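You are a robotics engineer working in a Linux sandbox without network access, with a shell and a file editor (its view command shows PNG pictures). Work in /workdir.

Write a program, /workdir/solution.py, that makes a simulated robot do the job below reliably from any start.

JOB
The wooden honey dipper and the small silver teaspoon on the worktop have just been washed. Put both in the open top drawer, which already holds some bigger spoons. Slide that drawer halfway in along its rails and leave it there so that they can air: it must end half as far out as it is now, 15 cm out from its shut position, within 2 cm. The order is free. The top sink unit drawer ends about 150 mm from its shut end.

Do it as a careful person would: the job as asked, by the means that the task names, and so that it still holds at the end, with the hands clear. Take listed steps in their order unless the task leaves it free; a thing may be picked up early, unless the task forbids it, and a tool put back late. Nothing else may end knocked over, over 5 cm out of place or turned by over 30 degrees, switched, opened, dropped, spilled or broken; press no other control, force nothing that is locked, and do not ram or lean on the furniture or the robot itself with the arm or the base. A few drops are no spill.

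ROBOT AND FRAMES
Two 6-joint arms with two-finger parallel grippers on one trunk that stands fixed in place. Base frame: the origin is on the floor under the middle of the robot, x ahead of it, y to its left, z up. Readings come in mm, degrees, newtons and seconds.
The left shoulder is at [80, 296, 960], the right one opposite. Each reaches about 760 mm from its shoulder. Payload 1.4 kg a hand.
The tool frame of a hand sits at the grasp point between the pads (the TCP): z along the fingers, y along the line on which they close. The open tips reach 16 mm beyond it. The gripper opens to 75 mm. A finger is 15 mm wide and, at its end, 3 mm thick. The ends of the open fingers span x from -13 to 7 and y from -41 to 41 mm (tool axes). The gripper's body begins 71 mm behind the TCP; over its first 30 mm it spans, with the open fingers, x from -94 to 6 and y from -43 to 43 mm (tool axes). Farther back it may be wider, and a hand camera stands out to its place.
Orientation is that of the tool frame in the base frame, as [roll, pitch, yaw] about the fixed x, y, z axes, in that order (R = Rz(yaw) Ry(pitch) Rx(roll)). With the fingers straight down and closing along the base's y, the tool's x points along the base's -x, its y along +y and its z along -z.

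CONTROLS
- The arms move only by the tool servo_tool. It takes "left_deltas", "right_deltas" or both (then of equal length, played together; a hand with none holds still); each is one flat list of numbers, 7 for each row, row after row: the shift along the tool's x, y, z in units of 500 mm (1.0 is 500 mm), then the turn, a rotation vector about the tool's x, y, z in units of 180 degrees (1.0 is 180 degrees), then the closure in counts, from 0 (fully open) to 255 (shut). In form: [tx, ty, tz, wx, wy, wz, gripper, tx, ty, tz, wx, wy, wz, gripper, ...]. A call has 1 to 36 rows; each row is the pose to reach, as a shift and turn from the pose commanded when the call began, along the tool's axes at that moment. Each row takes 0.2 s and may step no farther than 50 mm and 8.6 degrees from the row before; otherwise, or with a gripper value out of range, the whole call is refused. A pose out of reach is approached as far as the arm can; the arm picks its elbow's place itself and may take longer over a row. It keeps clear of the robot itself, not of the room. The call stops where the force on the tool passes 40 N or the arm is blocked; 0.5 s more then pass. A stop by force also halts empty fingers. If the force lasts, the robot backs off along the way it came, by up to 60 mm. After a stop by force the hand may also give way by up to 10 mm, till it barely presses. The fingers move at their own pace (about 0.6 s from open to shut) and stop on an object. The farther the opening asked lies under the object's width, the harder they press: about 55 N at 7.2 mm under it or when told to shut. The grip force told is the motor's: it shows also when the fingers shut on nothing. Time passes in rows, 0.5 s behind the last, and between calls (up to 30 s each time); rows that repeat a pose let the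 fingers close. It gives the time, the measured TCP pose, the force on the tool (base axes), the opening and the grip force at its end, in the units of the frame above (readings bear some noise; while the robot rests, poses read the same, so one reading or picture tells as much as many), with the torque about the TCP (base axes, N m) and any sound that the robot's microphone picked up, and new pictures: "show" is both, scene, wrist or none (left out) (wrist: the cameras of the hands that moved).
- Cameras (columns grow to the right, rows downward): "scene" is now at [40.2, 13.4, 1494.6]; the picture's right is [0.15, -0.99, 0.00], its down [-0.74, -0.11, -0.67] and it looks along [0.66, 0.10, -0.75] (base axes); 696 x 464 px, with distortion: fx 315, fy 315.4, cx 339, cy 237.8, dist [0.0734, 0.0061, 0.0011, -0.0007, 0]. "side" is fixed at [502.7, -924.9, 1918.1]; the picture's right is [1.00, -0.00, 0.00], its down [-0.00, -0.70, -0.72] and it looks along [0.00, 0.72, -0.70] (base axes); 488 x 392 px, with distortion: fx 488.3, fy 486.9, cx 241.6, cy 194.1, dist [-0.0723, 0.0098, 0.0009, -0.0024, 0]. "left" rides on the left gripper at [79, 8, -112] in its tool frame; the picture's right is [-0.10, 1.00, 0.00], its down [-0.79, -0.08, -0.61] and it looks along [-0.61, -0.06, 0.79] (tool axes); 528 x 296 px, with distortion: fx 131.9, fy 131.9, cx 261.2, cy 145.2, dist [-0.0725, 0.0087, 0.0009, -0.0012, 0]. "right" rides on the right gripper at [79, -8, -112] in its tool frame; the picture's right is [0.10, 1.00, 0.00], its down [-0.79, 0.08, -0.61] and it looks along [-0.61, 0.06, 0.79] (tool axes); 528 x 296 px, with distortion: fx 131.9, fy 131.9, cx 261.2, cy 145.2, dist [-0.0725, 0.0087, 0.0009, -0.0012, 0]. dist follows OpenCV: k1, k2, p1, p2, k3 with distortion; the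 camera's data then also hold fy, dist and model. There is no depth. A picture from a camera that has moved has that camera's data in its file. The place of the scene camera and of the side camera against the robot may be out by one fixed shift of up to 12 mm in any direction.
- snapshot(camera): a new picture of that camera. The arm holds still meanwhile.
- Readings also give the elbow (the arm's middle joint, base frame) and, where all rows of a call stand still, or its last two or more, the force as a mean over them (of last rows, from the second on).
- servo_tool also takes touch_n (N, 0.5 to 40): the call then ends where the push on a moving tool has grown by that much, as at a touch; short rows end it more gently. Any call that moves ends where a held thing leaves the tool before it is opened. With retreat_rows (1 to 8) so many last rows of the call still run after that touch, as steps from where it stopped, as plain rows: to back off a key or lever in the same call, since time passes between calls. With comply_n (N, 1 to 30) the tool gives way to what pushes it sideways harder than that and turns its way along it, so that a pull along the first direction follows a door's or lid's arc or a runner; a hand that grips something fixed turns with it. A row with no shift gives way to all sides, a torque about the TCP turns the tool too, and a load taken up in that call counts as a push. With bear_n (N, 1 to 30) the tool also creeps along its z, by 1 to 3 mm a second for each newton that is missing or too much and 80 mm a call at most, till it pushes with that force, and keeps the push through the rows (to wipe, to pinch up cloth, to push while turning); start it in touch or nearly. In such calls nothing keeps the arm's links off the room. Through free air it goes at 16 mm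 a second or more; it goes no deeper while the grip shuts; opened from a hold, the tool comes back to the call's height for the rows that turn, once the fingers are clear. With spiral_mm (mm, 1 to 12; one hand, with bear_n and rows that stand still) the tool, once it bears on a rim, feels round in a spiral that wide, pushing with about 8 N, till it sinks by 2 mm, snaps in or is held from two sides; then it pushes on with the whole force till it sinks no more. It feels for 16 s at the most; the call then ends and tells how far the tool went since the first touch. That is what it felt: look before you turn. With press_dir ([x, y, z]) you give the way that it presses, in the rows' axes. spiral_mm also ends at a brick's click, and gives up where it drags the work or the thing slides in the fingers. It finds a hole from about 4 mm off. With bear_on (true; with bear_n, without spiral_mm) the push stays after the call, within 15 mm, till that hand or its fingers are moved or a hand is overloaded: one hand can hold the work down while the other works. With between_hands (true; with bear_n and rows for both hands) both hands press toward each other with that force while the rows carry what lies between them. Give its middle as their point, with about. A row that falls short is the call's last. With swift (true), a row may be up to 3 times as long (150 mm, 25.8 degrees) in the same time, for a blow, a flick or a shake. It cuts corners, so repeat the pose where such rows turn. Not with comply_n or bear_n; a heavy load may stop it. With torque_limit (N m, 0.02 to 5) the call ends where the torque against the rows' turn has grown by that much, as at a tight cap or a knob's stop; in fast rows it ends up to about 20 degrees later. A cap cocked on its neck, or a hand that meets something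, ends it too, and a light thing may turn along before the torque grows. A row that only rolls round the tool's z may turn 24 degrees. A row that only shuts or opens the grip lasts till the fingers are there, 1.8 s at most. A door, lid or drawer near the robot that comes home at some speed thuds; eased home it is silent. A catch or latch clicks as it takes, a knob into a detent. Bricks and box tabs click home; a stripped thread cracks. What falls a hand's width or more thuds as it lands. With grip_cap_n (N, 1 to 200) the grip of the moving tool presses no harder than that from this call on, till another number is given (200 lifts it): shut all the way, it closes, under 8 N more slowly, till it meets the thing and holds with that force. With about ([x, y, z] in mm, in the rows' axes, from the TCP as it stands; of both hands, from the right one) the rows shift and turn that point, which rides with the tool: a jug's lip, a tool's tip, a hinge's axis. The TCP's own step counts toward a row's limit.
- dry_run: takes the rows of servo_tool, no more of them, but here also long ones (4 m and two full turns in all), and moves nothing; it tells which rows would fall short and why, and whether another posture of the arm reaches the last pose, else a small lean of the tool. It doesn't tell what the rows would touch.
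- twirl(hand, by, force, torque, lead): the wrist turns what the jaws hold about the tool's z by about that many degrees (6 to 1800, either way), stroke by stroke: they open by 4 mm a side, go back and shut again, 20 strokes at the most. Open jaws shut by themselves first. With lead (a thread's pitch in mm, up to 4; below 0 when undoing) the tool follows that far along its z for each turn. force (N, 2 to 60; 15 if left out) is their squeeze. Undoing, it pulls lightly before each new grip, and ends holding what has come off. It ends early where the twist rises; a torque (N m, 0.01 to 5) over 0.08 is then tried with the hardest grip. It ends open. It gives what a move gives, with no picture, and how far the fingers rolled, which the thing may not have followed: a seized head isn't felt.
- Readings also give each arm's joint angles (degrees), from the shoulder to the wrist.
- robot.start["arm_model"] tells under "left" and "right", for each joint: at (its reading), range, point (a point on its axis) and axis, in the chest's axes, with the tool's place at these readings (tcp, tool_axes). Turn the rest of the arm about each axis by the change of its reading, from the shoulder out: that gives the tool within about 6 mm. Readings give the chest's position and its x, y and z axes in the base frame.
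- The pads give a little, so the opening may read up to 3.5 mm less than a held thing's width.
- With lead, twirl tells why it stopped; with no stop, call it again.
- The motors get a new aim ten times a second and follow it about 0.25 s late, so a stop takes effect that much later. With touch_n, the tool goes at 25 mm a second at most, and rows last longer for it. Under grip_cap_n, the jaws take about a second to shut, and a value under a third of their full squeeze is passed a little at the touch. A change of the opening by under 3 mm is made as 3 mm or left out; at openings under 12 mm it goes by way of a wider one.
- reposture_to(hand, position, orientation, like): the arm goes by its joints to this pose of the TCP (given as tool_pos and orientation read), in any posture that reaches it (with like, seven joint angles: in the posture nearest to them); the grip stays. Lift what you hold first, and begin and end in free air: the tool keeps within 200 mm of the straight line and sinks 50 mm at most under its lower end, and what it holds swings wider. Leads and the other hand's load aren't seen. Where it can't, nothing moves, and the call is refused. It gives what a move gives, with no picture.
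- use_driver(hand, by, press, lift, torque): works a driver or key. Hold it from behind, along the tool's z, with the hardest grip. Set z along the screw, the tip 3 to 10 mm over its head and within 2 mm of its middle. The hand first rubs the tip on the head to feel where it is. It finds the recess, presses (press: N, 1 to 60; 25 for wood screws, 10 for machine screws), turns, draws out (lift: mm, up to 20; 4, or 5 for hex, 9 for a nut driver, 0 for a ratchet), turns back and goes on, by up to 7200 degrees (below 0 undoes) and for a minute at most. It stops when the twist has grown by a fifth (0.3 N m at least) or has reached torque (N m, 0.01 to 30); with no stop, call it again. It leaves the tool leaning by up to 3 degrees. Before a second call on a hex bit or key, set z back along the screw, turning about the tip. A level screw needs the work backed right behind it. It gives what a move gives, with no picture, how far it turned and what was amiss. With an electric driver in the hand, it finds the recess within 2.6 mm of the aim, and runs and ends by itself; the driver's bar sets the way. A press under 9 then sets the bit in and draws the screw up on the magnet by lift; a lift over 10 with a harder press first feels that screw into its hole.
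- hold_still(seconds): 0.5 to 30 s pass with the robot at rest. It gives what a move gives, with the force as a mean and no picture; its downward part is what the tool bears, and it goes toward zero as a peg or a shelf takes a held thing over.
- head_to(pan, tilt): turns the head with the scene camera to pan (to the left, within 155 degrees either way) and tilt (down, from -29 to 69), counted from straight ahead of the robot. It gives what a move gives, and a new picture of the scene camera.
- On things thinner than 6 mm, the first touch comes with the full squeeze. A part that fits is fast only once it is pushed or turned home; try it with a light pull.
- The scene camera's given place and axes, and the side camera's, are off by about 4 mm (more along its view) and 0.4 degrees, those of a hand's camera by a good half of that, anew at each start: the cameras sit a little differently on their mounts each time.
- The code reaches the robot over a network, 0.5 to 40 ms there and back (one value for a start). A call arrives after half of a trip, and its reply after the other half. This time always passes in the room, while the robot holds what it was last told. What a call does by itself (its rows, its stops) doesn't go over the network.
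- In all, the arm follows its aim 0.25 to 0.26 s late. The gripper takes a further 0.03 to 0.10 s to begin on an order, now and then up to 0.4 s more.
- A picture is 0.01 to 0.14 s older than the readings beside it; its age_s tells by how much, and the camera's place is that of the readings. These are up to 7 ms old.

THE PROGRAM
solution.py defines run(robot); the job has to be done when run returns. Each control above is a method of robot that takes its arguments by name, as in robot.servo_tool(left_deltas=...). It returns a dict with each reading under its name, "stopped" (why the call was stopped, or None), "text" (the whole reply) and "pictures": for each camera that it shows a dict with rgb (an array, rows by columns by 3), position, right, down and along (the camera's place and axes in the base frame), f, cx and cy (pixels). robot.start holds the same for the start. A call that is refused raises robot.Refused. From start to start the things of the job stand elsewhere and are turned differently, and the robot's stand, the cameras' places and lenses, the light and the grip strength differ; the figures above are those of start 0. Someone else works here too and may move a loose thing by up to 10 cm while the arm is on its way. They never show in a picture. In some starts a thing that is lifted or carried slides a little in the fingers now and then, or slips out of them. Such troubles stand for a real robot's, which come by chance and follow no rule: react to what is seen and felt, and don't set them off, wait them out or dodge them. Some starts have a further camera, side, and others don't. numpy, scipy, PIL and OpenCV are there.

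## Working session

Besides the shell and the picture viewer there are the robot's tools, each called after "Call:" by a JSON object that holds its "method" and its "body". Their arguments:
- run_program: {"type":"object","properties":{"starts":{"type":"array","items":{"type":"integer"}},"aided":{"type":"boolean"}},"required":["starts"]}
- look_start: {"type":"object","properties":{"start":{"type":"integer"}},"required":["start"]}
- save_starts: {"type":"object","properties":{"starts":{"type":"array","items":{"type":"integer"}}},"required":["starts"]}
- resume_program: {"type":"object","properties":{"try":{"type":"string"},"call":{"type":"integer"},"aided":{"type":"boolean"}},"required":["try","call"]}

Start 0 reads:
t: 0.0
left_tool_pos: [301.5, 243.5, 885.4]
left_orientation: [-179.5, 0.7, -180.0]
left_ft_force: [-0.5, 1.2, -0.3]
left_ft_torque: [0.02, -0.01, 0.0]
left_gripper_width: 75.0
left_finger_force: 0.1
left_joint angles: [11.0, 7.5, 0.0, 118.5, 53.2, 89.6, 11.0]
left_elbow: [113.2, 290.1, 1222.1]
right_tool_pos: [397.3, -302.2, 884.5]
right_orientation: [-179.7, 0.1, 180.0]
right_ft_force: [-0.5, -0.1, 0.0]
right_ft_torque: [0.01, -0.02, 0.03]
right_gripper_width: 75.0
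right_finger_force: 0.0
right_joint angles: [-0.2, 26.7, 0.0, 93.4, 59.8, 90.3, -0.2]
right_elbow: [198.9, -301.0, 1196.1]
chest position: [0.1, -0.1, 960.0]
chest axes: [[1.0, 0.0, 0.0], [0.0, 1.0, 0.0], [0.0, 0.0, 1.0]]
head pan, tilt: [8.8, 48.3]
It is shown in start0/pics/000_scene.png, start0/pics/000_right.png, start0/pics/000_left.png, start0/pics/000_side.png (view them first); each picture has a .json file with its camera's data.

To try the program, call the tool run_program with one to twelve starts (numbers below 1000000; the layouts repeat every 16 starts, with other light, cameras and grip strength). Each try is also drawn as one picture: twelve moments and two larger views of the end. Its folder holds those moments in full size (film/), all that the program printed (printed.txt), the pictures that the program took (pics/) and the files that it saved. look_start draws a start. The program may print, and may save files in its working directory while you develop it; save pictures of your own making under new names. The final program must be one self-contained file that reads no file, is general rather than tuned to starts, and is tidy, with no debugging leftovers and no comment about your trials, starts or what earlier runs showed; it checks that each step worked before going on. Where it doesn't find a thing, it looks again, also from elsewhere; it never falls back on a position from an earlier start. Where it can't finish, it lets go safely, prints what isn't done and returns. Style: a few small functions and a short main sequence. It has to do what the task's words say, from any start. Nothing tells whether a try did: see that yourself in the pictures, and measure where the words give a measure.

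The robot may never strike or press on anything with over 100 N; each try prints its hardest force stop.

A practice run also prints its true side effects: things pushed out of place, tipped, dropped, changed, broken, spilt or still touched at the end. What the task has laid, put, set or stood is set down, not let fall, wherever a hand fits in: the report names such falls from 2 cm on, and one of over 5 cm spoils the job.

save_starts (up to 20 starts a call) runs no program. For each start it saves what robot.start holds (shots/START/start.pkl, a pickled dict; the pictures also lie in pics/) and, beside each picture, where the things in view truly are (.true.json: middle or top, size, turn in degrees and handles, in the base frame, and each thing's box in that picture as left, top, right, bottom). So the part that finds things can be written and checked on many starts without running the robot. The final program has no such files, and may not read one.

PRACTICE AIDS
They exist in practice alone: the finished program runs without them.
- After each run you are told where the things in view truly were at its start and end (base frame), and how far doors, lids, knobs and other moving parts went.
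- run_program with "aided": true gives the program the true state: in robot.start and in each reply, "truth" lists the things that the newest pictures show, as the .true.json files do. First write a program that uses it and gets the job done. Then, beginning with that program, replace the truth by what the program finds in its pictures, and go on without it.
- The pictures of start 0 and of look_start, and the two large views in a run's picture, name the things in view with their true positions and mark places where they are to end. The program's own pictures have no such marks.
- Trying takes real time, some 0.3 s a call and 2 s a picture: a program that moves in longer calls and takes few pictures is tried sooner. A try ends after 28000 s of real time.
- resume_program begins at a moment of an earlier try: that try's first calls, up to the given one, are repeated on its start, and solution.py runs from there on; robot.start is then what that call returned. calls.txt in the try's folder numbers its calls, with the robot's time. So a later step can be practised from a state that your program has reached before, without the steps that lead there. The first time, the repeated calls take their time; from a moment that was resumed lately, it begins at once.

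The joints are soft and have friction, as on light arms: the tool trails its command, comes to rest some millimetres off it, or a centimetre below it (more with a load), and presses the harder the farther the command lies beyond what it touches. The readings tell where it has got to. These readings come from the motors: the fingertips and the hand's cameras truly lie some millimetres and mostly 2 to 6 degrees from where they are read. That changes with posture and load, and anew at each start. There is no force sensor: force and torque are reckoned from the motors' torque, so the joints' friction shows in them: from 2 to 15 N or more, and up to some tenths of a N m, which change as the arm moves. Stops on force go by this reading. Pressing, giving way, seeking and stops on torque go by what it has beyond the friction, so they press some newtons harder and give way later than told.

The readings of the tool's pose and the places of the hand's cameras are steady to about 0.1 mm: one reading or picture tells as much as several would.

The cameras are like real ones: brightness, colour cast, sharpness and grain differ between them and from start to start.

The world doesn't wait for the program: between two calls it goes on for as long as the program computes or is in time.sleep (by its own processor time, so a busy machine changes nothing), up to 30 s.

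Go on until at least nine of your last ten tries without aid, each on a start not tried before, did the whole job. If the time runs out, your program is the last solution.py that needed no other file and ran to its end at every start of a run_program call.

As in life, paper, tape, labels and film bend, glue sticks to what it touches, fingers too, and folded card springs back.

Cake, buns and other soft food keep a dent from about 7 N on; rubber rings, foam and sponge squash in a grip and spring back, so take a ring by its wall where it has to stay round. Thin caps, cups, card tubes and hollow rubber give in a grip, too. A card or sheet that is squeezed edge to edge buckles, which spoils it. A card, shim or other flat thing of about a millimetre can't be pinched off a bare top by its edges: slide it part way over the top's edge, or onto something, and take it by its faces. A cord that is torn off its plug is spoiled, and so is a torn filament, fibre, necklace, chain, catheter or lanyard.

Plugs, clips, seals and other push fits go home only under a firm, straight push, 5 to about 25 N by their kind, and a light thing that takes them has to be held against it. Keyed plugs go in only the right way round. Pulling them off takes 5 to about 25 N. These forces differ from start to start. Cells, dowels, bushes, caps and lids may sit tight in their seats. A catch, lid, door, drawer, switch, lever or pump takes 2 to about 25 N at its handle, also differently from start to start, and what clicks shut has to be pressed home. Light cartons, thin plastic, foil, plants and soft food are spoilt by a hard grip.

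```bash
cd /workdir; ls -laR . | head -50; cat start0/pics/*.json; nproc; python3 -V; pip list 2>/dev/null
```

```text
.:
total 16
drwxr-xr-x  4 agent agent 4096 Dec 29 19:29 .
drwxr-xr-x 22 root  root  4096 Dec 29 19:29 ..
drwxr-xr-x  2 agent agent 4096 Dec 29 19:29 pics
drwxr-xr-x  3 agent agent 4096 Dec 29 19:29 start0

./pics:
total 8
drwxr-xr-x 2 agent agent 4096 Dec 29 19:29 .
drwxr-xr-x 4 agent agent 4096 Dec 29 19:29 ..

./start0:
total 12
drwxr-xr-x 3 agent agent 4096 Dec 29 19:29 .
drwxr-xr-x 4 agent agent 4096 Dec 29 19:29 ..
drwxr-xr-x 2 agent agent 4096 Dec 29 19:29 pics

./start0/pics:
total 1240
drwxr-xr-x 2 agent agent   4096 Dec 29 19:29 .
drwxr-xr-x 3 agent agent   4096 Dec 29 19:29 ..
-rw-r--r-- 1 agent agent    276 Jan  1  1970 000_left.json
-rw-r--r-- 1 agent agent 231631 Jan  1  1970 000_left.png
-rw-r--r-- 1 agent agent    275 Jan  1  1970 000_right.json
-rw-r--r-- 1 agent agent 226700 Jan  1  1970 000_right.png
-rw-r--r-- 1 agent agent    270 Jan  1  1970 000_scene.json
-rw-r--r-- 1 agent agent 500836 Jan  1  1970 000_scene.png
-rw-r--r-- 1 agent agent    273 Jan  1  1970 000_side.json
-rw-r--r-- 1 agent agent 276770 Jan  1  1970 000_side.png
{"position": [220.7, 251.5, 995.4], "right": [0.0974, 0.9953, -0.0074], "down": [0.7803, -0.0718, 0.6214], "along": [0.6178, -0.0662, -0.7836], "f": 131.9, "cx": 261.2, "cy": 145.2, "fy": 131.9, "dist": [-0.0725, 0.0087, 0.0009, -0.0012, 0], "model": "radial", "age_s": 0.037}{"position": [317.7, -310.0, 996.7], "right": [-0.0969, 0.9952, -0.0042], "down": [0.7871, 0.0792, 0.6117], "along": [0.6092, 0.056, -0.7911], "f": 131.9, "cx": 261.2, "cy": 145.2, "fy": 131.9, "dist": [-0.0725, 0.0087, 0.0009, -0.0012, 0], "model": "radial", "age_s": 0.041}{"position": [40.2, 13.4, 1494.6], "right": [0.1535, -0.9882, 0.0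], "down": [-0.738, -0.1146, -0.665], "along": [0.6572, 0.1021, -0.7468], "f": 315.0, "cx": 339.0, "cy": 237.8, "fy": 315.4, "dist": [0.0734, 0.0061, 0.0011, -0.0007, 0], "model": "radial", "age_s": 0.036}{"position": [502.7, -924.9, 1918.1], "right": [1.0, -0.0038, 0.0], "down": [-0.0027, -0.6986, -0.7155], "along": [0.0027, 0.7155, -0.6986], "f": 488.3, "cx": 241.6, "cy": 194.1, "fy": 486.9, "dist": [-0.0723, 0.0098, 0.0009, -0.0024, 0], "model": "radial", "age_s": 0.069}2
Python 3.13.15
```

View /workdir/start0/pics/000_scene.png

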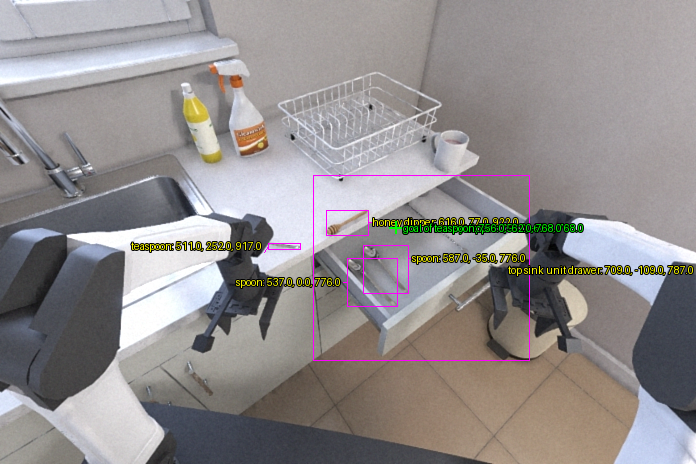

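View /workdir/start0/pics/000_right.png

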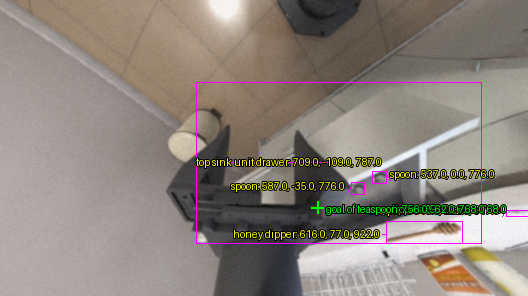

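View /workdir/start0/pics/000_left.png

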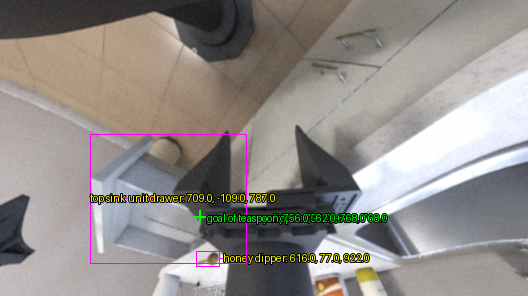

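View /workdir/start0/pics/000_side.png

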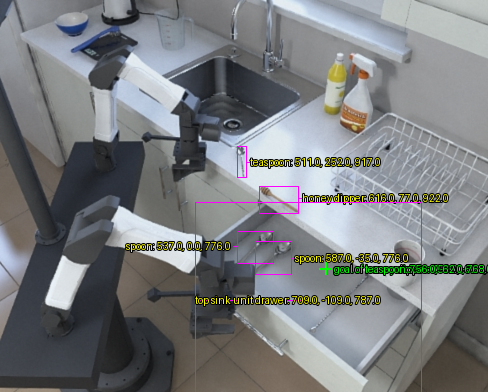

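Call:
{"method": "save_starts", "body": {"starts": [0,1,2,3,4,5,6,7,8,9,10,11,12,13,14,15]}}

```text
shots/0: start.pkl, pics/000_scene.true.json, pics/000_right.true.json, pics/000_left.true.json, pics/000_side.true.json
shots/1: start.pkl, pics/000_scene.true.json, pics/000_right.true.json, pics/000_left.true.json, pics/000_side.true.json
shots/2: start.pkl, pics/000_scene.true.json, pics/000_right.true.json, pics/000_left.true.json, pics/000_side.true.json
shots/3: start.pkl, pics/000_scene.true.json, pics/000_right.true.json, pics/000_left.true.json, pics/000_side.true.json
shots/4: start.pkl, pics/000_scene.true.json, pics/000_right.true.json, pics/000_left.true.json, pics/000_side.true.json
shots/5: start.pkl, pics/000_scene.true.json, pics/000_right.true.json, pics/000_left.true.json, pics/000_side.true.json
shots/6: start.pkl, pics/000_scene.true.json, pics/000_right.true.json, pics/000_left.true.json, pics/000_side.true.json
shots/7: start.pkl, pics/000_scene.true.json, pics/000_right.true.json, pics/000_left.true.json, pics/000_side.true.json
shots/8: start.pkl, pics/000_scene.true.json, pics/000_right.true.json, pics/000_left.true.json, pics/000_side.true.json
shots/9: start.pkl, pics/000_scene.true.json, pics/000_right.true.json, pics/000_left.true.json, pics/000_side.true.json
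shots/10: start.pkl, pics/000_scene.true.json, pics/000_right.true.json, pics/000_left.true.json, pics/000_side.true.json
shots/11: start.pkl, pics/000_scene.true.json, pics/000_right.true.json, pics/000_left.true.json, pics/000_side.true.json
shots/12: start.pkl, pics/000_scene.true.json, pics/000_right.true.json, pics/000_left.true.json, pics/000_side.true.json
shots/13: start.pkl, pics/000_scene.true.json, pics/000_right.true.json, pics/000_left.true.json, pics/000_side.true.json
shots/14: start.pkl, pics/000_scene.true.json, pics/000_right.true.json, pics/000_left.true.json, pics/000_side.true.json
shots/15: start.pkl, pics/000_scene.true.json, pics/000_right.true.json, pics/000_left.true.json, pics/000_side.true.json
```

Call:
{"method": "look_start", "body": {"start": 1}}

```text
t: 0.0
left_tool_pos: [299.7, 245.8, 885.2]
left_orientation: [179.8, 0.3, -180.0]
left_ft_force: [-0.5, 1.1, 0.0]
left_ft_torque: [0.01, -0.01, -0.01]
left_gripper_width: 74.9
left_finger_force: 0.0
left_joint angles: [11.0, 7.5, 0.0, 118.6, 53.6, 90.3, 10.9]
left_elbow: [114.3, 290.0, 1222.0]
right_tool_pos: [398.3, -299.8, 884.6]
right_orientation: [-179.7, 0.3, -179.4]
right_ft_force: [0.4, -0.1, -0.2]
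right_ft_torque: [0.0, 0.0, 0.03]
right_gripper_width: 74.9
right_finger_force: 0.1
right_joint angles: [0.3, 26.8, 0.0, 93.3, 59.7, 90.3, -0.3]
right_elbow: [199.0, -299.0, 1196.1]
chest position: [-0.2, 0.2, 960.1]
chest axes: [[1.0, 0.0, 0.0], [0.0, 1.0, 0.0], [0.0, 0.0, 1.0]]
head pan, tilt: [2.0, 57.4]
pictures: runs/002_start1/pics/000_scene.png, runs/002_start1/pics/000_right.png, runs/002_start1/pics/000_left.png, runs/002_start1/pics/000_side.png
```

```bash
cd /workdir; ls shots/0 shots/0/pics; cat shots/0/pics/000_scene.true.json; echo; cat shots/0/pics/000_side.true.json; python3 -c "
import pickle
s=pickle.load(open('shots/0/start.pkl','rb'))
for k,v in s.items():
    if k=='pictures':
        for c,p in v.items(): print(c,{a:(b if a!='rgb' else b.shape) for a,b in p.items()})
    else: print(k,':',v)
"; python3 -c "
import numpy,scipy,cv2,PIL;print(numpy.__version__,scipy.__version__,cv2.__version__,PIL.__version__)
import importlib.metadata as m
print([d.metadata['Name'] for d in m.distributions()])"; free -g; which gcc g++ cc
```

```text
shots/0:
pics
start.pkl

shots/0/pics:
000_left.json
000_left.png
000_left.true.json
000_right.json
000_right.png
000_right.true.json
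000_scene.json
000_scene.png
000_scene.true.json
000_side.json
000_side.png
000_side.true.json
{"time_s": 0.0, "things": [{"name": "honey dipper", "centre": [616.0, 77.0, 922.0], "size": [140.0, 24.0, 24.0], "yaw": 139.0, "tilt": 0, "foot_top_z": [910.0, 934.0], "box": [326, 210, 368, 235]}, {"name": "top sink unit drawer inside", "top": [756.0, -62.0, 768.0], "size": [513.0, 486.0], "yaw": -45.0}, {"name": "teaspoon", "centre": [511.0, 252.0, 917.0], "size": [140.0, 29.0, 14.0], "yaw": 95.0, "tilt": 0, "foot_top_z": [910.0, 924.0], "handles": [[512.0, 232.0, 917.0]], "box": [268, 243, 300, 249]}, {"name": "top sink unit drawer", "centre": [709.0, -109.0, 787.0], "handles": [[536.0, -282.0, 805.0]], "moves": "slides", "axis": [-0.71, -0.71, 0.0], "now": 300.0, "shut_open": [0.0, 475.0], "box": [313, 175, 529, 360]}, {"name": "spoon", "centre": [537.0, 0.0, 776.0], "size": [189.0, 39.0, 18.0], "yaw": 48.0, "tilt": 0, "foot_top_z": [767.0, 785.0], "handles": [[520.0, -20.0, 776.0]], "box": [347, 258, 397, 306]}, {"name": "spoon", "centre": [587.0, -35.0, 776.0], "size": [189.0, 39.0, 18.0], "yaw": 43.0, "tilt": 0, "foot_top_z": [767.0, 785.0], "handles": [[568.0, -53.0, 776.0]], "box": [363, 245, 408, 293]}]}
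{"time_s": 0.0, "things": [{"name": "honey dipper", "centre": [616.0, 77.0, 922.0], "size": [140.0, 24.0, 24.0], "yaw": 139.0, "tilt": 0, "foot_top_z": [910.0, 934.0], "box": [259, 186, 298, 213]}, {"name": "top sink unit drawer inside", "top": [756.0, -62.0, 768.0], "size": [513.0, 486.0], "yaw": -45.0}, {"name": "teaspoon", "centre": [511.0, 252.0, 917.0], "size": [140.0, 29.0, 14.0], "yaw": 95.0, "tilt": 0, "foot_top_z": [910.0, 924.0], "handles": [[512.0, 232.0, 917.0]], "box": [237, 146, 246, 177]}, {"name": "top sink unit drawer", "centre": [709.0, -109.0, 787.0], "handles": [[536.0, -282.0, 805.0]], "moves": "slides", "axis": [-0.71, -0.71, 0.0], "now": 300.0, "shut_open": [0.0, 475.0], "box": [195, 202, 421, 397]}, {"name": "spoon", "centre": [537.0, 0.0, 776.0], "size": [189.0, 39.0, 18.0], "yaw": 48.0, "tilt": 0, "foot_top_z": [767.0, 785.0], "handles": [[520.0, -20.0, 776.0]], "box": [237, 231, 273, 263]}, {"name": "spoon", "centre": [587.0, -35.0, 776.0], "size": [189.0, 39.0, 18.0], "yaw": 43.0, "tilt": 0, "foot_top_z": [767.0, 785.0], "handles": [[568.0, -53.0, 776.0]], "box": [255, 241, 291, 274]}]}stopped : None
text : t: 0.0
left_tool_pos: [301.5, 243.5, 885.4]
left_orientation: [-179.5, 0.7, -180.0]
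left_ft_force: [-0.5, 1.2, -0.3]
left_ft_torque: [0.02, -0.01, 0.0]
left_gripper_width: 75.0
left_finger_force: 0.1
left_joint angles: [11.0, 7.5, 0.0, 118.5, 53.2, 89.6, 11.0]
left_elbow: [113.2, 290.1, 1222.1]
right_tool_pos: [397.3, -302.2, 884.5]
right_orientation: [-179.7, 0.1, 180.0]
right_ft_force: [-0.5, -0.1, 0.0]
right_ft_torque: [0.01, -0.02, 0.03]
right_gripper_width: 75.0
right_finger_force: 0.0
right_joint angles: [-0.2, 26.7, 0.0, 93.4, 59.8, 90.3, -0.2]
right_elbow: [198.9, -301.0, 1196.1]
chest position: [0.1, -0.1, 960.0]
chest axes: [[1.0, 0.0, 0.0], [0.0, 1.0, 0.0], [0.0, 0.0, 1.0]]
head pan, tilt: [8.8, 48.3]
t : 0.0
left_tool_pos : [301.5, 243.5, 885.4]
left_orientation : [-179.5, 0.7, -180.0]
left_ft_force : [-0.5, 1.2, -0.3]
left_ft_torque : [0.02, -0.01, 0.0]
left_gripper_width : 75.0
left_finger_force : 0.1
left_joint angles : [11.0, 7.5, 0.0, 118.5, 53.2, 89.6, 11.0]
left_elbow : [113.2, 290.1, 1222.1]
right_tool_pos : [397.3, -302.2, 884.5]
right_orientation : [-179.7, 0.1, 180.0]
right_ft_force : [-0.5, -0.1, 0.0]
right_ft_torque : [0.01, -0.02, 0.03]
right_gripper_width : 75.0
right_finger_force : 0.0
right_joint angles : [-0.2, 26.7, 0.0, 93.4, 59.8, 90.3, -0.2]
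right_elbow : [198.9, -301.0, 1196.1]
chest position : [0.1, -0.1, 960.0]
chest axes : [[1.0, 0.0, 0.0], [0.0, 1.0, 0.0], [0.0, 0.0, 1.0]]
head pan, tilt : [8.8, 48.3]
scene {'position': array([  40.2,   13.4, 1494.6]), 'right': array([ 0.1535, -0.9882,  0.    ]), 'down': array([-0.738 , -0.1146, -0.665 ]), 'along': array([ 0.6572,  0.1021, -0.7468]), 'f': 315.0, 'cx': 339.0, 'cy': 237.8, 'fy': 315.4, 'dist': array([ 0.0734,  0.0061,  0.0011, -0.0007,  0.    ]), 'model': 'radial', 'age_s': 0.036, 'rgb': (464, 696, 3)}
right {'position': array([ 317.7, -310. ,  996.7]), 'right': array([-0.0969,  0.9952, -0.0042]), 'down': array([0.7871, 0.0792, 0.6117]), 'along': array([ 0.6092,  0.056 , -0.7911]), 'f': 131.9, 'cx': 261.2, 'cy': 145.2, 'fy': 131.9, 'dist': array([-0.0725,  0.0087,  0.0009, -0.0012,  0.    ]), 'model': 'radial', 'age_s': 0.041, 'rgb': (296, 528, 3)}
left {'position': array([220.7, 251.5, 995.4]), 'right': array([ 0.0974,  0.9953, -0.0074]), 'down': array([ 0.7803, -0.0718,  0.6214]), 'along': array([ 0.6178, -0.0662, -0.7836]), 'f': 131.9, 'cx': 261.2, 'cy': 145.2, 'fy': 131.9, 'dist': array([-0.0725,  0.0087,  0.0009, -0.0012,  0.    ]), 'model': 'radial', 'age_s': 0.037, 'rgb': (296, 528, 3)}
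side {'position': array([ 502.7, -924.9, 1918.1]), 'right': array([ 1.    , -0.0038,  0.    ]), 'down': array([-0.0027, -0.6986, -0.7155]), 'along': array([ 0.0027,  0.7155, -0.6986]), 'f': 488.3, 'cx': 241.6, 'cy': 194.1, 'fy': 486.9, 'dist': array([-0.0723,  0.0098,  0.0009, -0.0024,  0.    ]), 'model': 'radial', 'age_s': 0.069, 'rgb': (392, 488, 3)}
arm_model : {'left': {'at': [10.96, 7.5, 0.0, 118.53, 53.19, 89.6, 10.99], 'range': [[-148.0, 173.0], [-88.0, 118.0], [0.0, 0.0], [2.0, 175.0], [-88.0, 88.0], [2.0, 178.0], [-118.0, 118.0]], 'point': [[60.0, 300.0, -40.9], [79.6, 296.2, 0.0], [79.6, 296.2, 0.0], [113.5, 289.6, 261.7], [342.6, 245.2, 166.1], [382.4, 237.6, 92.7], [344.0, 244.7, 56.8]], 'axis': [[0.0, 0.0, -1.0], [0.1901, 0.9818, 0.0], [0.0, 0.0, 0.0], [0.1901, 0.9818, 0.0], [0.1901, 0.9818, 0.0], [0.9817, -0.1901, 0.0135], [-0.0119, 0.0094, 0.9999]], 'slides': [False, False, False, False, False, False, False], 'tcp': [301.6, 243.5, -74.7], 'tool_axes': [[-0.9999, -0.0006, -0.0119], [-0.0005, 1.0, -0.0094], [0.0119, -0.0094, -0.9999]]}, 'right': {'at': [-0.23, 26.74, 0.0, 93.36, 59.84, 90.3, -0.22], 'range': [[-148.0, 173.0], [-88.0, 118.0], [0.0, 0.0], [2.0, 175.0], [-88.0, 88.0], [2.0, 178.0], [-118.0, 118.0]], 'point': [[60.0, -300.0, -40.9], [80.0, -300.1, 0.0], [80.0, -300.1, 0.0], [198.8, -300.5, 235.8], [440.8, -301.5, 164.8], [480.4, -301.7, 90.9], [441.0, -301.7, 55.5]], 'axis': [[0.0, 0.0, 1.0], [0.0041, 1.0, 0.0], [0.0, 0.0, 0.0], [0.0041, 1.0, 0.0], [0.0041, 1.0, 0.0], [-1.0, 0.0041, -0.0012], [0.0011, -0.0052, -1.0]], 'slides': [False, False, False, False, False, False, False], 'tcp': [397.1, -302.4, -75.5], 'tool_axes': [[-1.0, 0.0003, -0.0011], [0.0003, 1.0, -0.0052], [0.0011, -0.0052, -1.0]]}}
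2.3.5 1.16.1 4.12.0 12.3.0
['opencv-python-headless', 'PyOpenGL', 'scipy', 'pillow', 'fsspec', 'numpy', 'absl-py', 'glfw', 'mujoco', 'etils', 'typing_extensions', 'importlib_resources', 'zipp']
               total        used        free      shared  buff/cache   available
Mem:               3           0           3           0           0           3
Swap:              0           0           0which: no gcc in (/usr/local/sbin:/usr/local/bin:/usr/sbin:/usr/bin:/sbin:/bin)
which: no g++ in (/usr/local/sbin:/usr/local/bin:/usr/sbin:/usr/bin:/sbin:/bin)
which: no cc in (/usr/local/sbin:/usr/local/bin:/usr/sbin:/usr/bin:/sbin:/bin)
```

```bash
cd /workdir; mkdir -p dev view; cat > dev/mont.py <<'E'
import pickle,sys,numpy as np
from PIL import Image,ImageDraw
for g in range(4):
    M=Image.new('RGB',(696*2,464*2))
    for i in range(4):
        n=g*4+i
        s=pickle.load(open(f'shots/{n}/start.pkl','rb'))
        im=Image.fromarray(np.asarray(s['pictures']['scene']['rgb']).astype('uint8'))
        ImageDraw.Draw(im).text((5,5),str(n),fill='red')
        M.paste(im,((i%2)*696,(i//2)*464))
    M.save(f'view/m{g}.png')
E
python3 dev/mont.py
```

```text
(no output)
```

View /workdir/view/m0.png

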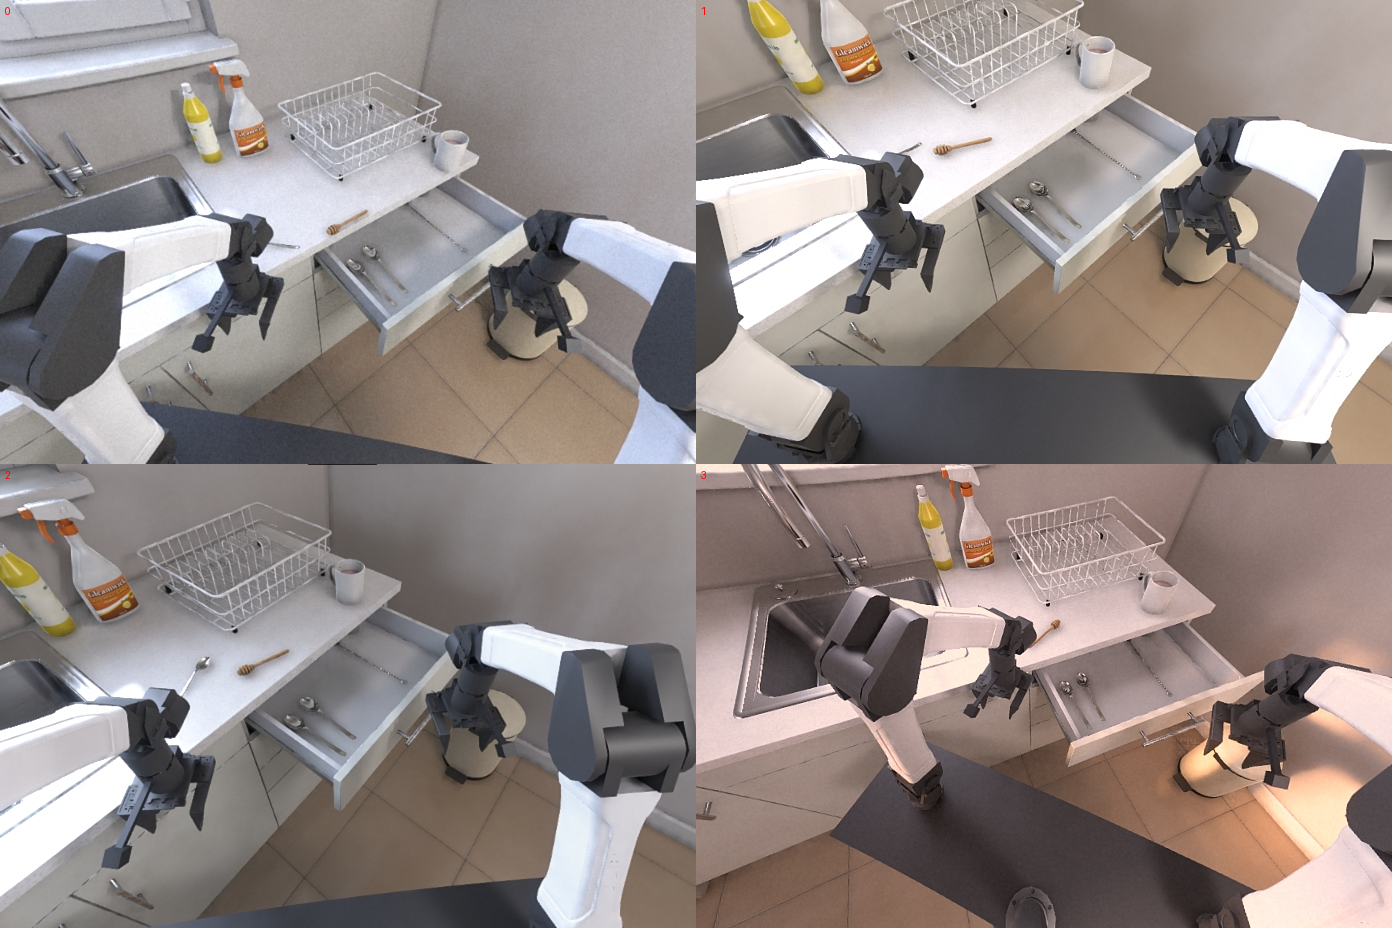

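View /workdir/view/m1.png

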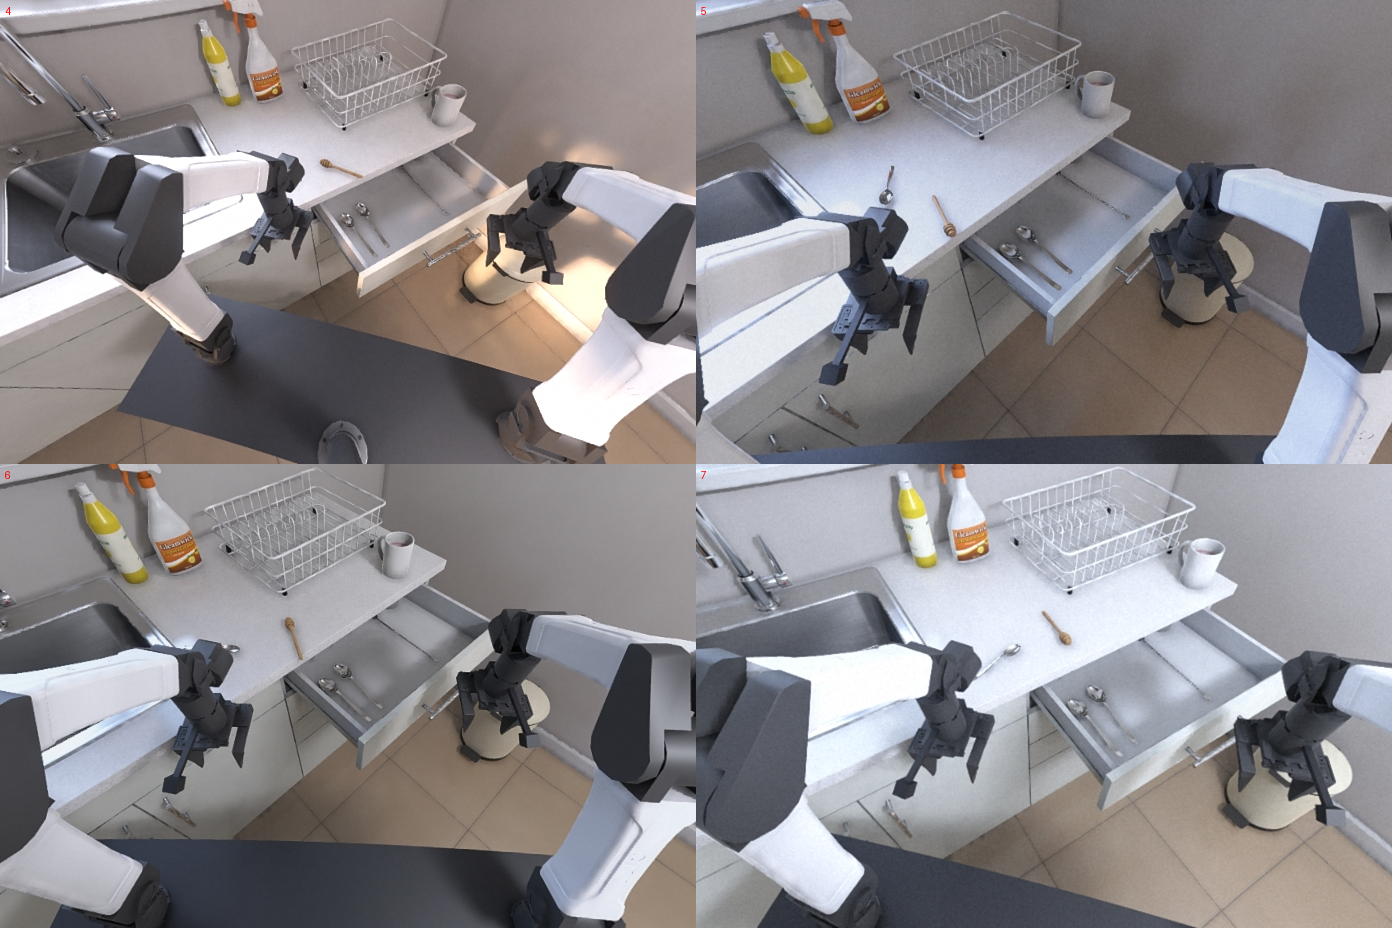

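View /workdir/view/m2.png

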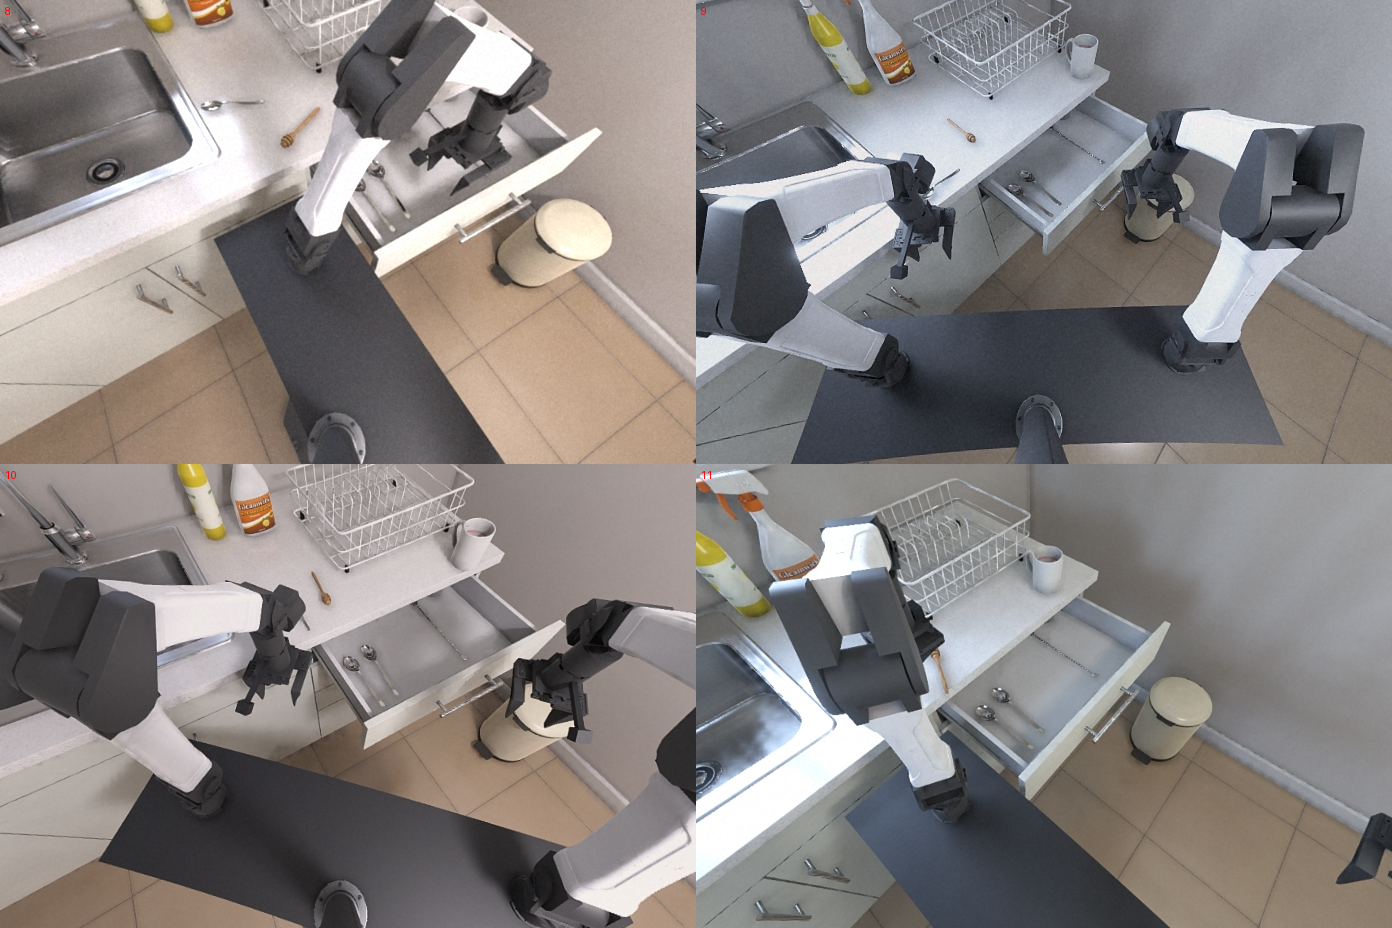

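View /workdir/view/m3.png

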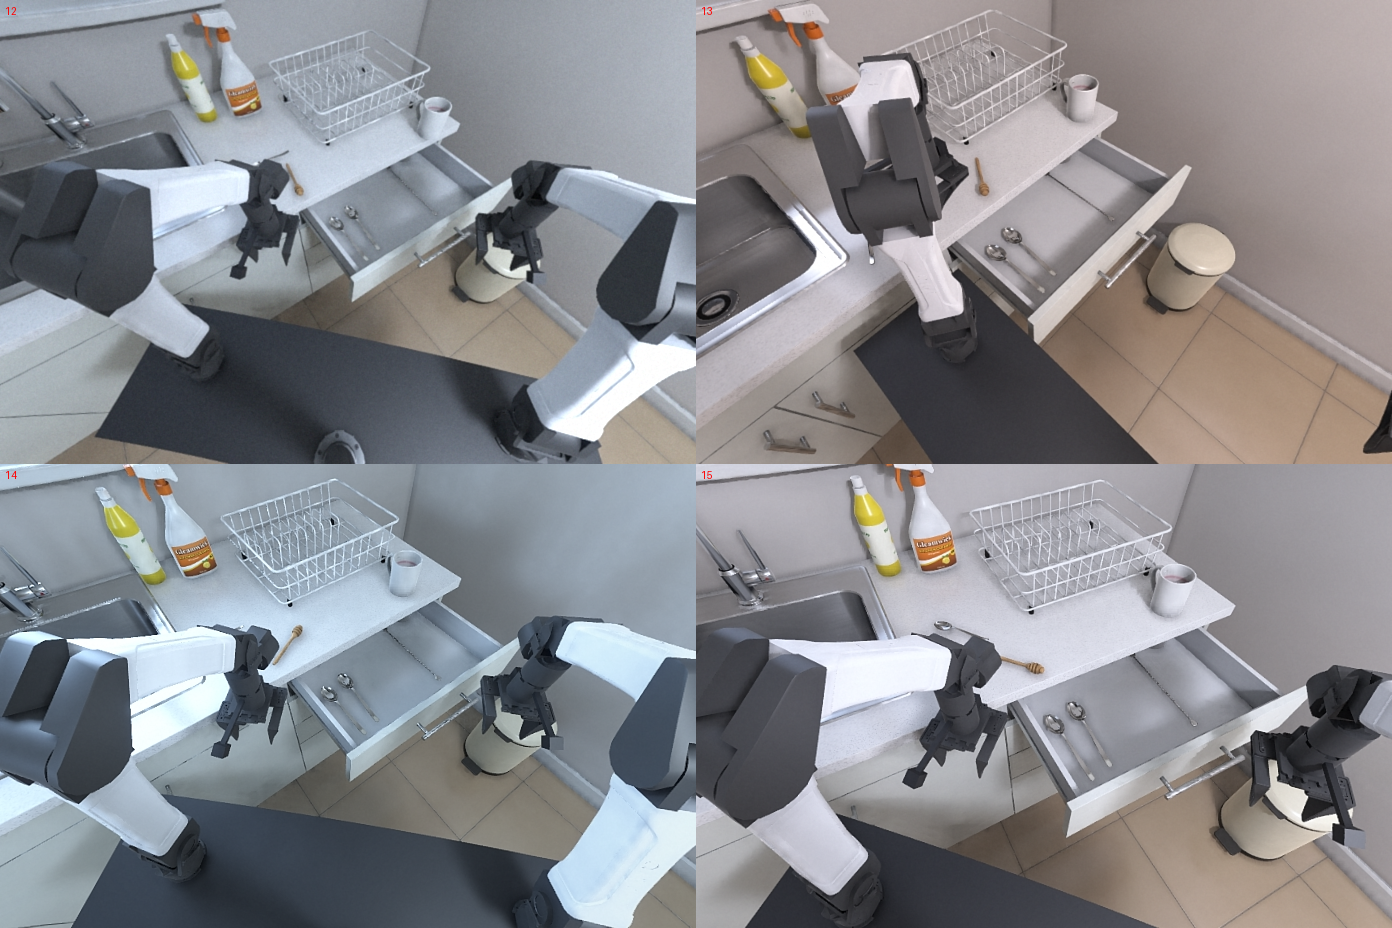

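```bash
cd /workdir; cat > dev/tab.py <<'E'
import json,glob,pickle,sys
for n in map(int,sys.argv[1:]):
    T={}
    for f in glob.glob(f'shots/{n}/pics/*.true.json'):
        k=0
        for t in json.load(open(f))['things']:
            nm=t['name']
            if nm=='spoon': nm+=str(t['centre'])
            T[nm]=t
    s=pickle.load(open(f'shots/{n}/start.pkl','rb'))
    print(n, s['head pan, tilt'], list(s['pictures']), s['left_tool_pos'], s['right_tool_pos'])
    for k,t in sorted(T.items()):
        print('   ',k[:26],{a:b for a,b in t.items() if a in('centre','top','yaw','handles','axis','now') and not (k.startswith('spoon') and a!='yaw')})
E
python3 dev/tab.py $(seq 0 15)
```

```text
0 [8.8, 48.3] ['scene', 'right', 'left', 'side'] [301.5, 243.5, 885.4] [397.3, -302.2, 884.5]
    honey dipper {'centre': [616.0, 77.0, 922.0], 'yaw': 139.0}
    spoon[537.0, 0.0, 776.0] {'yaw': 48.0}
    spoon[587.0, -35.0, 776.0] {'yaw': 43.0}
    teaspoon {'centre': [511.0, 252.0, 917.0], 'yaw': 95.0, 'handles': [[512.0, 232.0, 917.0]]}
    top sink unit drawer {'centre': [709.0, -109.0, 787.0], 'handles': [[536.0, -282.0, 805.0]], 'axis': [-0.71, -0.71, 0.0], 'now': 300.0}
    top sink unit drawer insid {'top': [756.0, -62.0, 768.0], 'yaw': -45.0}
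1 [2.0, 57.4] ['scene', 'right', 'left', 'side'] [299.7, 245.8, 885.2] [398.3, -299.8, 884.6]
    honey dipper {'centre': [641.0, 187.0, 922.0], 'yaw': 115.0}
    spoon[537.0, 0.0, 776.0] {'yaw': 48.0}
    spoon[587.0, -35.0, 776.0] {'yaw': 43.0}
    teaspoon {'centre': [598.0, 334.0, 917.0], 'yaw': 139.0, 'handles': [[613.0, 321.0, 917.0]]}
    top sink unit drawer {'centre': [709.0, -109.0, 787.0], 'handles': [[536.0, -282.0, 805.0]], 'axis': [-0.71, -0.71, 0.0], 'now': 300.0}
    top sink unit drawer insid {'top': [756.0, -62.0, 768.0], 'yaw': -45.0}
2 [-6.4, 49.7] ['scene', 'right', 'left', 'side'] [300.3, 245.9, 884.9] [398.0, -300.1, 884.2]
    honey dipper {'centre': [662.0, 105.0, 922.0], 'yaw': 123.0}
    spoon[537.0, 0.0, 776.0] {'yaw': 48.0}
    spoon[587.0, -35.0, 776.0] {'yaw': 43.0}
    teaspoon {'centre': [626.0, 262.0, 917.0], 'yaw': -23.0, 'handles': [[608.0, 270.0, 917.0]]}
    top sink unit drawer {'centre': [709.0, -109.0, 787.0], 'handles': [[536.0, -282.0, 805.0]], 'axis': [-0.71, -0.71, 0.0], 'now': 300.0}
    top sink unit drawer insid {'top': [756.0, -62.0, 768.0], 'yaw': -45.0}
3 [22.8, 58.3] ['scene', 'right', 'left', 'side'] [300.4, 243.7, 885.4] [397.7, -299.3, 884.4]
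    bar spoon {'centre': [721.0, -99.0, 771.0], 'yaw': 44.0, 'handles': [[690.0, -129.0, 770.0]]}
    honey dipper {'centre': [576.0, 225.0, 922.0], 'yaw': -20.0}
    spoon[467.0, 71.0, 776.0] {'yaw': 48.0}
    spoon[516.0, 35.0, 776.0] {'yaw': 43.0}
    teaspoon {'centre': [460.0, 305.0, 917.0], 'yaw': 28.0, 'handles': [[443.0, 296.0, 917.0]]}
    top sink unit drawer {'centre': [639.0, -38.0, 787.0], 'handles': [[466.0, -211.0, 805.0]], 'axis': [-0.71, -0.71, 0.0], 'now': 300.0}
    top sink unit drawer insid {'top': [686.0, 9.0, 768.0], 'yaw': -45.0}
4 [13.9, 58.3] ['scene', 'right', 'left', 'side'] [300.7, 245.6, 885.7] [397.8, -303.3, 884.6]
    bar spoon {'centre': [721.0, -99.0, 771.0], 'yaw': 44.0, 'handles': [[690.0, -129.0, 770.0]]}
    honey dipper {'centre': [590.0, 159.0, 922.0], 'yaw': 79.0}
    spoon[467.0, 71.0, 776.0] {'yaw': 48.0}
    spoon[516.0, 35.0, 776.0] {'yaw': 43.0}
    teaspoon {'centre': [530.0, 330.0, 917.0], 'yaw': 85.0, 'handles': [[529.0, 310.0, 917.0]]}
    top sink unit drawer {'centre': [639.0, -38.0, 787.0], 'handles': [[466.0, -211.0, 805.0]], 'axis': [-0.71, -0.71, 0.0], 'now': 300.0}
    top sink unit drawer insid {'top': [686.0, 9.0, 768.0], 'yaw': -45.0}
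5 [-1.5, 51.1] ['scene', 'right', 'left', 'side'] [299.8, 244.0, 885.4] [394.6, -299.8, 884.5]
    honey dipper {'centre': [576.0, 185.0, 922.0], 'yaw': -155.0}
    spoon[537.0, 0.0, 776.0] {'yaw': 48.0}
    spoon[587.0, -35.0, 776.0] {'yaw': 43.0}
    teaspoon {'centre': [677.0, 319.0, 917.0], 'yaw': -174.0, 'handles': [[696.0, 321.0, 917.0]]}
    top sink unit drawer {'centre': [709.0, -109.0, 787.0], 'handles': [[536.0, -282.0, 805.0]], 'axis': [-0.71, -0.71, 0.0], 'now': 300.0}
    top sink unit drawer insid {'top': [756.0, -62.0, 768.0], 'yaw': -45.0}
6 [2.0, 55.1] ['scene', 'right', 'left', 'side'] [298.8, 244.7, 884.5] [396.7, -299.3, 884.2]
    honey dipper {'centre': [618.0, 130.0, 922.0], 'yaw': 20.0}
    spoon[537.0, 0.0, 776.0] {'yaw': 48.0}
    spoon[587.0, -35.0, 776.0] {'yaw': 43.0}
    teaspoon {'centre': [576.0, 325.0, 917.0], 'yaw': -94.0, 'handles': [[578.0, 344.0, 917.0]]}
    top sink unit drawer {'centre': [709.0, -109.0, 787.0], 'handles': [[536.0, -282.0, 805.0]], 'axis': [-0.71, -0.71, 0.0], 'now': 300.0}
    top sink unit drawer insid {'top': [756.0, -62.0, 768.0], 'yaw': -45.0}
7 [13.5, 51.8] ['scene', 'right', 'left', 'side'] [299.2, 245.8, 884.8] [396.2, -301.8, 884.3]
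    honey dipper {'centre': [701.0, 132.0, 922.0], 'yaw': -142.0}
    spoon[537.0, 0.0, 776.0] {'yaw': 48.0}
    spoon[587.0, -35.0, 776.0] {'yaw': 43.0}
    teaspoon {'centre': [559.0, 237.0, 917.0], 'yaw': -32.0, 'handles': [[543.0, 247.0, 917.0]]}
    top sink unit drawer {'centre': [709.0, -109.0, 787.0], 'handles': [[536.0, -282.0, 805.0]], 'axis': [-0.71, -0.71, 0.0], 'now': 300.0}
    top sink unit drawer insid {'top': [756.0, -62.0, 768.0], 'yaw': -45.0}
8 [59.2, 64.7] ['scene', 'right', 'left', 'side'] [396.9, 300.5, 885.7] [398.2, -300.1, 884.6]
    bar spoon {'centre': [580.0, 440.0, 771.0], 'yaw': 89.0, 'handles': [[579.0, 397.0, 770.0]]}
    honey dipper {'centre': [194.0, 552.0, 922.0], 'yaw': -154.0}
    measuring cup {'centre': [670.0, 620.0, 793.0], 'yaw': 95.0, 'handles': [[666.0, 669.0, 817.0]]}
    spoon[280.0, 380.0, 776.0] {'yaw': 93.0}
    spoon[340.0, 390.0, 776.0] {'yaw': 88.0}
    teaspoon {'centre': [94.0, 687.0, 917.0], 'yaw': 162.0, 'handles': [[112.0, 681.0, 917.0]]}
    top sink unit drawer {'centre': [479.0, 425.0, 787.0], 'handles': [[479.0, 180.0, 805.0]], 'axis': [0.0, -1.0, 0.0], 'now': 300.0}
    top sink unit drawer insid {'top': [479.0, 491.0, 768.0], 'yaw': 0.0}
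    used mug {'centre': [620.0, 568.0, 957.0], 'yaw': 90.0, 'handles': [[620.0, 622.0, 965.0]]}
9 [-2.3, 62.7] ['scene', 'right', 'left', 'side'] [299.4, 246.2, 884.6] [397.7, -303.2, 884.4]
    honey dipper {'centre': [703.0, 204.0, 922.0], 'yaw': -139.0}
    spoon[537.0, 0.0, 776.0] {'yaw': 48.0}
    spoon[587.0, -35.0, 776.0] {'yaw': 43.0}
    teaspoon {'centre': [501.0, 243.0, 917.0], 'yaw': 139.0, 'handles': [[516.0, 230.0, 917.0]]}
    top sink unit drawer {'centre': [709.0, -109.0, 787.0], 'handles': [[536.0, -282.0, 805.0]], 'axis': [-0.71, -0.71, 0.0], 'now': 300.0}
    top sink unit drawer insid {'top': [756.0, -62.0, 768.0], 'yaw': -45.0}
10 [15.4, 61.9] ['scene', 'right', 'left', 'side'] [298.4, 243.9, 885.1] [396.5, -300.6, 884.5]
    bar spoon {'centre': [721.0, -99.0, 771.0], 'yaw': 44.0, 'handles': [[690.0, -129.0, 770.0]]}
    honey dipper {'centre': [633.0, 243.0, 922.0], 'yaw': -144.0}
    spoon[467.0, 71.0, 776.0] {'yaw': 48.0}
    spoon[516.0, 35.0, 776.0] {'yaw': 43.0}
    teaspoon {'centre': [539.0, 273.0, 917.0], 'yaw': 40.0, 'handles': [[524.0, 260.0, 917.0]]}
    top sink unit drawer {'centre': [639.0, -38.0, 787.0], 'handles': [[466.0, -211.0, 805.0]], 'axis': [-0.71, -0.71, 0.0], 'now': 300.0}
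    top sink unit drawer insid {'top': [686.0, 9.0, 768.0], 'yaw': -45.0}
11 [40.9, 55.4] ['scene', 'right', 'left', 'side'] [159.5, 540.7, 985.1] [396.7, -301.0, 884.6]
    honey dipper {'centre': [241.0, 533.0, 922.0], 'yaw': 62.0}
    spoon[280.0, 380.0, 776.0] {'yaw': 93.0}
    spoon[340.0, 390.0, 776.0] {'yaw': 88.0}
    spray bottle {'centre': [195.0, 978.0, 1045.0], 'yaw': 0.0}
    teaspoon {'centre': [126.0, 632.0, 917.0], 'yaw': 106.0, 'handles': [[132.0, 613.0, 917.0]]}
    top sink unit drawer {'centre': [479.0, 425.0, 787.0], 'handles': [[479.0, 180.0, 805.0]], 'axis': [0.0, -1.0, 0.0], 'now': 300.0}
    top sink unit drawer insid {'top': [479.0, 491.0, 768.0], 'yaw': 0.0}
12 [11.0, 57.8] ['scene', 'right', 'left', 'side'] [297.9, 244.2, 886.1] [396.5, -303.0, 884.1]
    bar spoon {'centre': [721.0, -99.0, 771.0], 'yaw': 44.0, 'handles': [[690.0, -129.0, 770.0]]}
    honey dipper {'centre': [545.0, 250.0, 922.0], 'yaw': -147.0}
    spoon[467.0, 71.0, 776.0] {'yaw': 48.0}
    spoon[516.0, 35.0, 776.0] {'yaw': 43.0}
    teaspoon {'centre': [607.0, 342.0, 917.0], 'yaw': 143.0, 'handles': [[623.0, 330.0, 917.0]]}
    top sink unit drawer {'centre': [639.0, -38.0, 787.0], 'handles': [[466.0, -211.0, 805.0]], 'axis': [-0.71, -0.71, 0.0], 'now': 300.0}
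    top sink unit drawer insid {'top': [686.0, 9.0, 768.0], 'yaw': -45.0}
13 [44.0, 54.0] ['scene', 'right', 'left', 'side'] [161.1, 539.5, 984.6] [397.9, -300.2, 884.3]
    honey dipper {'centre': [350.0, 562.0, 922.0], 'yaw': -122.0}
    spoon[280.0, 380.0, 776.0] {'yaw': 93.0}
    spoon[340.0, 390.0, 776.0] {'yaw': 88.0}
    teaspoon {'centre': [69.0, 593.0, 917.0], 'yaw': 64.0, 'handles': [[60.0, 576.0, 917.0]]}
    top sink unit drawer {'centre': [479.0, 425.0, 787.0], 'handles': [[479.0, 180.0, 805.0]], 'axis': [0.0, -1.0, 0.0], 'now': 300.0}
    top sink unit drawer insid {'top': [479.0, 491.0, 768.0], 'yaw': 0.0}
14 [8.5, 57.0] ['scene', 'right', 'left', 'side'] [299.4, 245.8, 884.7] [398.3, -297.5, 884.3]
    bar spoon {'centre': [721.0, -99.0, 771.0], 'yaw': 44.0, 'handles': [[690.0, -129.0, 770.0]]}
    honey dipper {'centre': [554.0, 230.0, 922.0], 'yaw': -17.0}
    spoon[467.0, 71.0, 776.0] {'yaw': 48.0}
    spoon[516.0, 35.0, 776.0] {'yaw': 43.0}
    teaspoon {'centre': [558.0, 414.0, 917.0], 'yaw': 136.0, 'handles': [[572.0, 400.0, 917.0]]}
    top sink unit drawer {'centre': [639.0, -38.0, 787.0], 'handles': [[466.0, -211.0, 805.0]], 'axis': [-0.71, -0.71, 0.0], 'now': 300.0}
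    top sink unit drawer insid {'top': [686.0, 9.0, 768.0], 'yaw': -45.0}
15 [17.5, 52.7] ['scene', 'right', 'left', 'side'] [297.8, 244.1, 884.7] [397.0, -300.7, 884.5]
    bar spoon {'centre': [721.0, -99.0, 771.0], 'yaw': 44.0, 'handles': [[690.0, -129.0, 770.0]]}
    honey dipper {'centre': [548.0, 226.0, 922.0], 'yaw': -97.0}
    spoon[467.0, 71.0, 776.0] {'yaw': 48.0}
    spoon[516.0, 35.0, 776.0] {'yaw': 43.0}
    teaspoon {'centre': [604.0, 379.0, 917.0], 'yaw': 88.0, 'handles': [[603.0, 360.0, 917.0]]}
    top sink unit drawer {'centre': [639.0, -38.0, 787.0], 'handles': [[466.0, -211.0, 805.0]], 'axis': [-0.71, -0.71, 0.0], 'now': 300.0}
    top sink unit drawer insid {'top': [686.0, 9.0, 768.0], 'yaw': -45.0}
```

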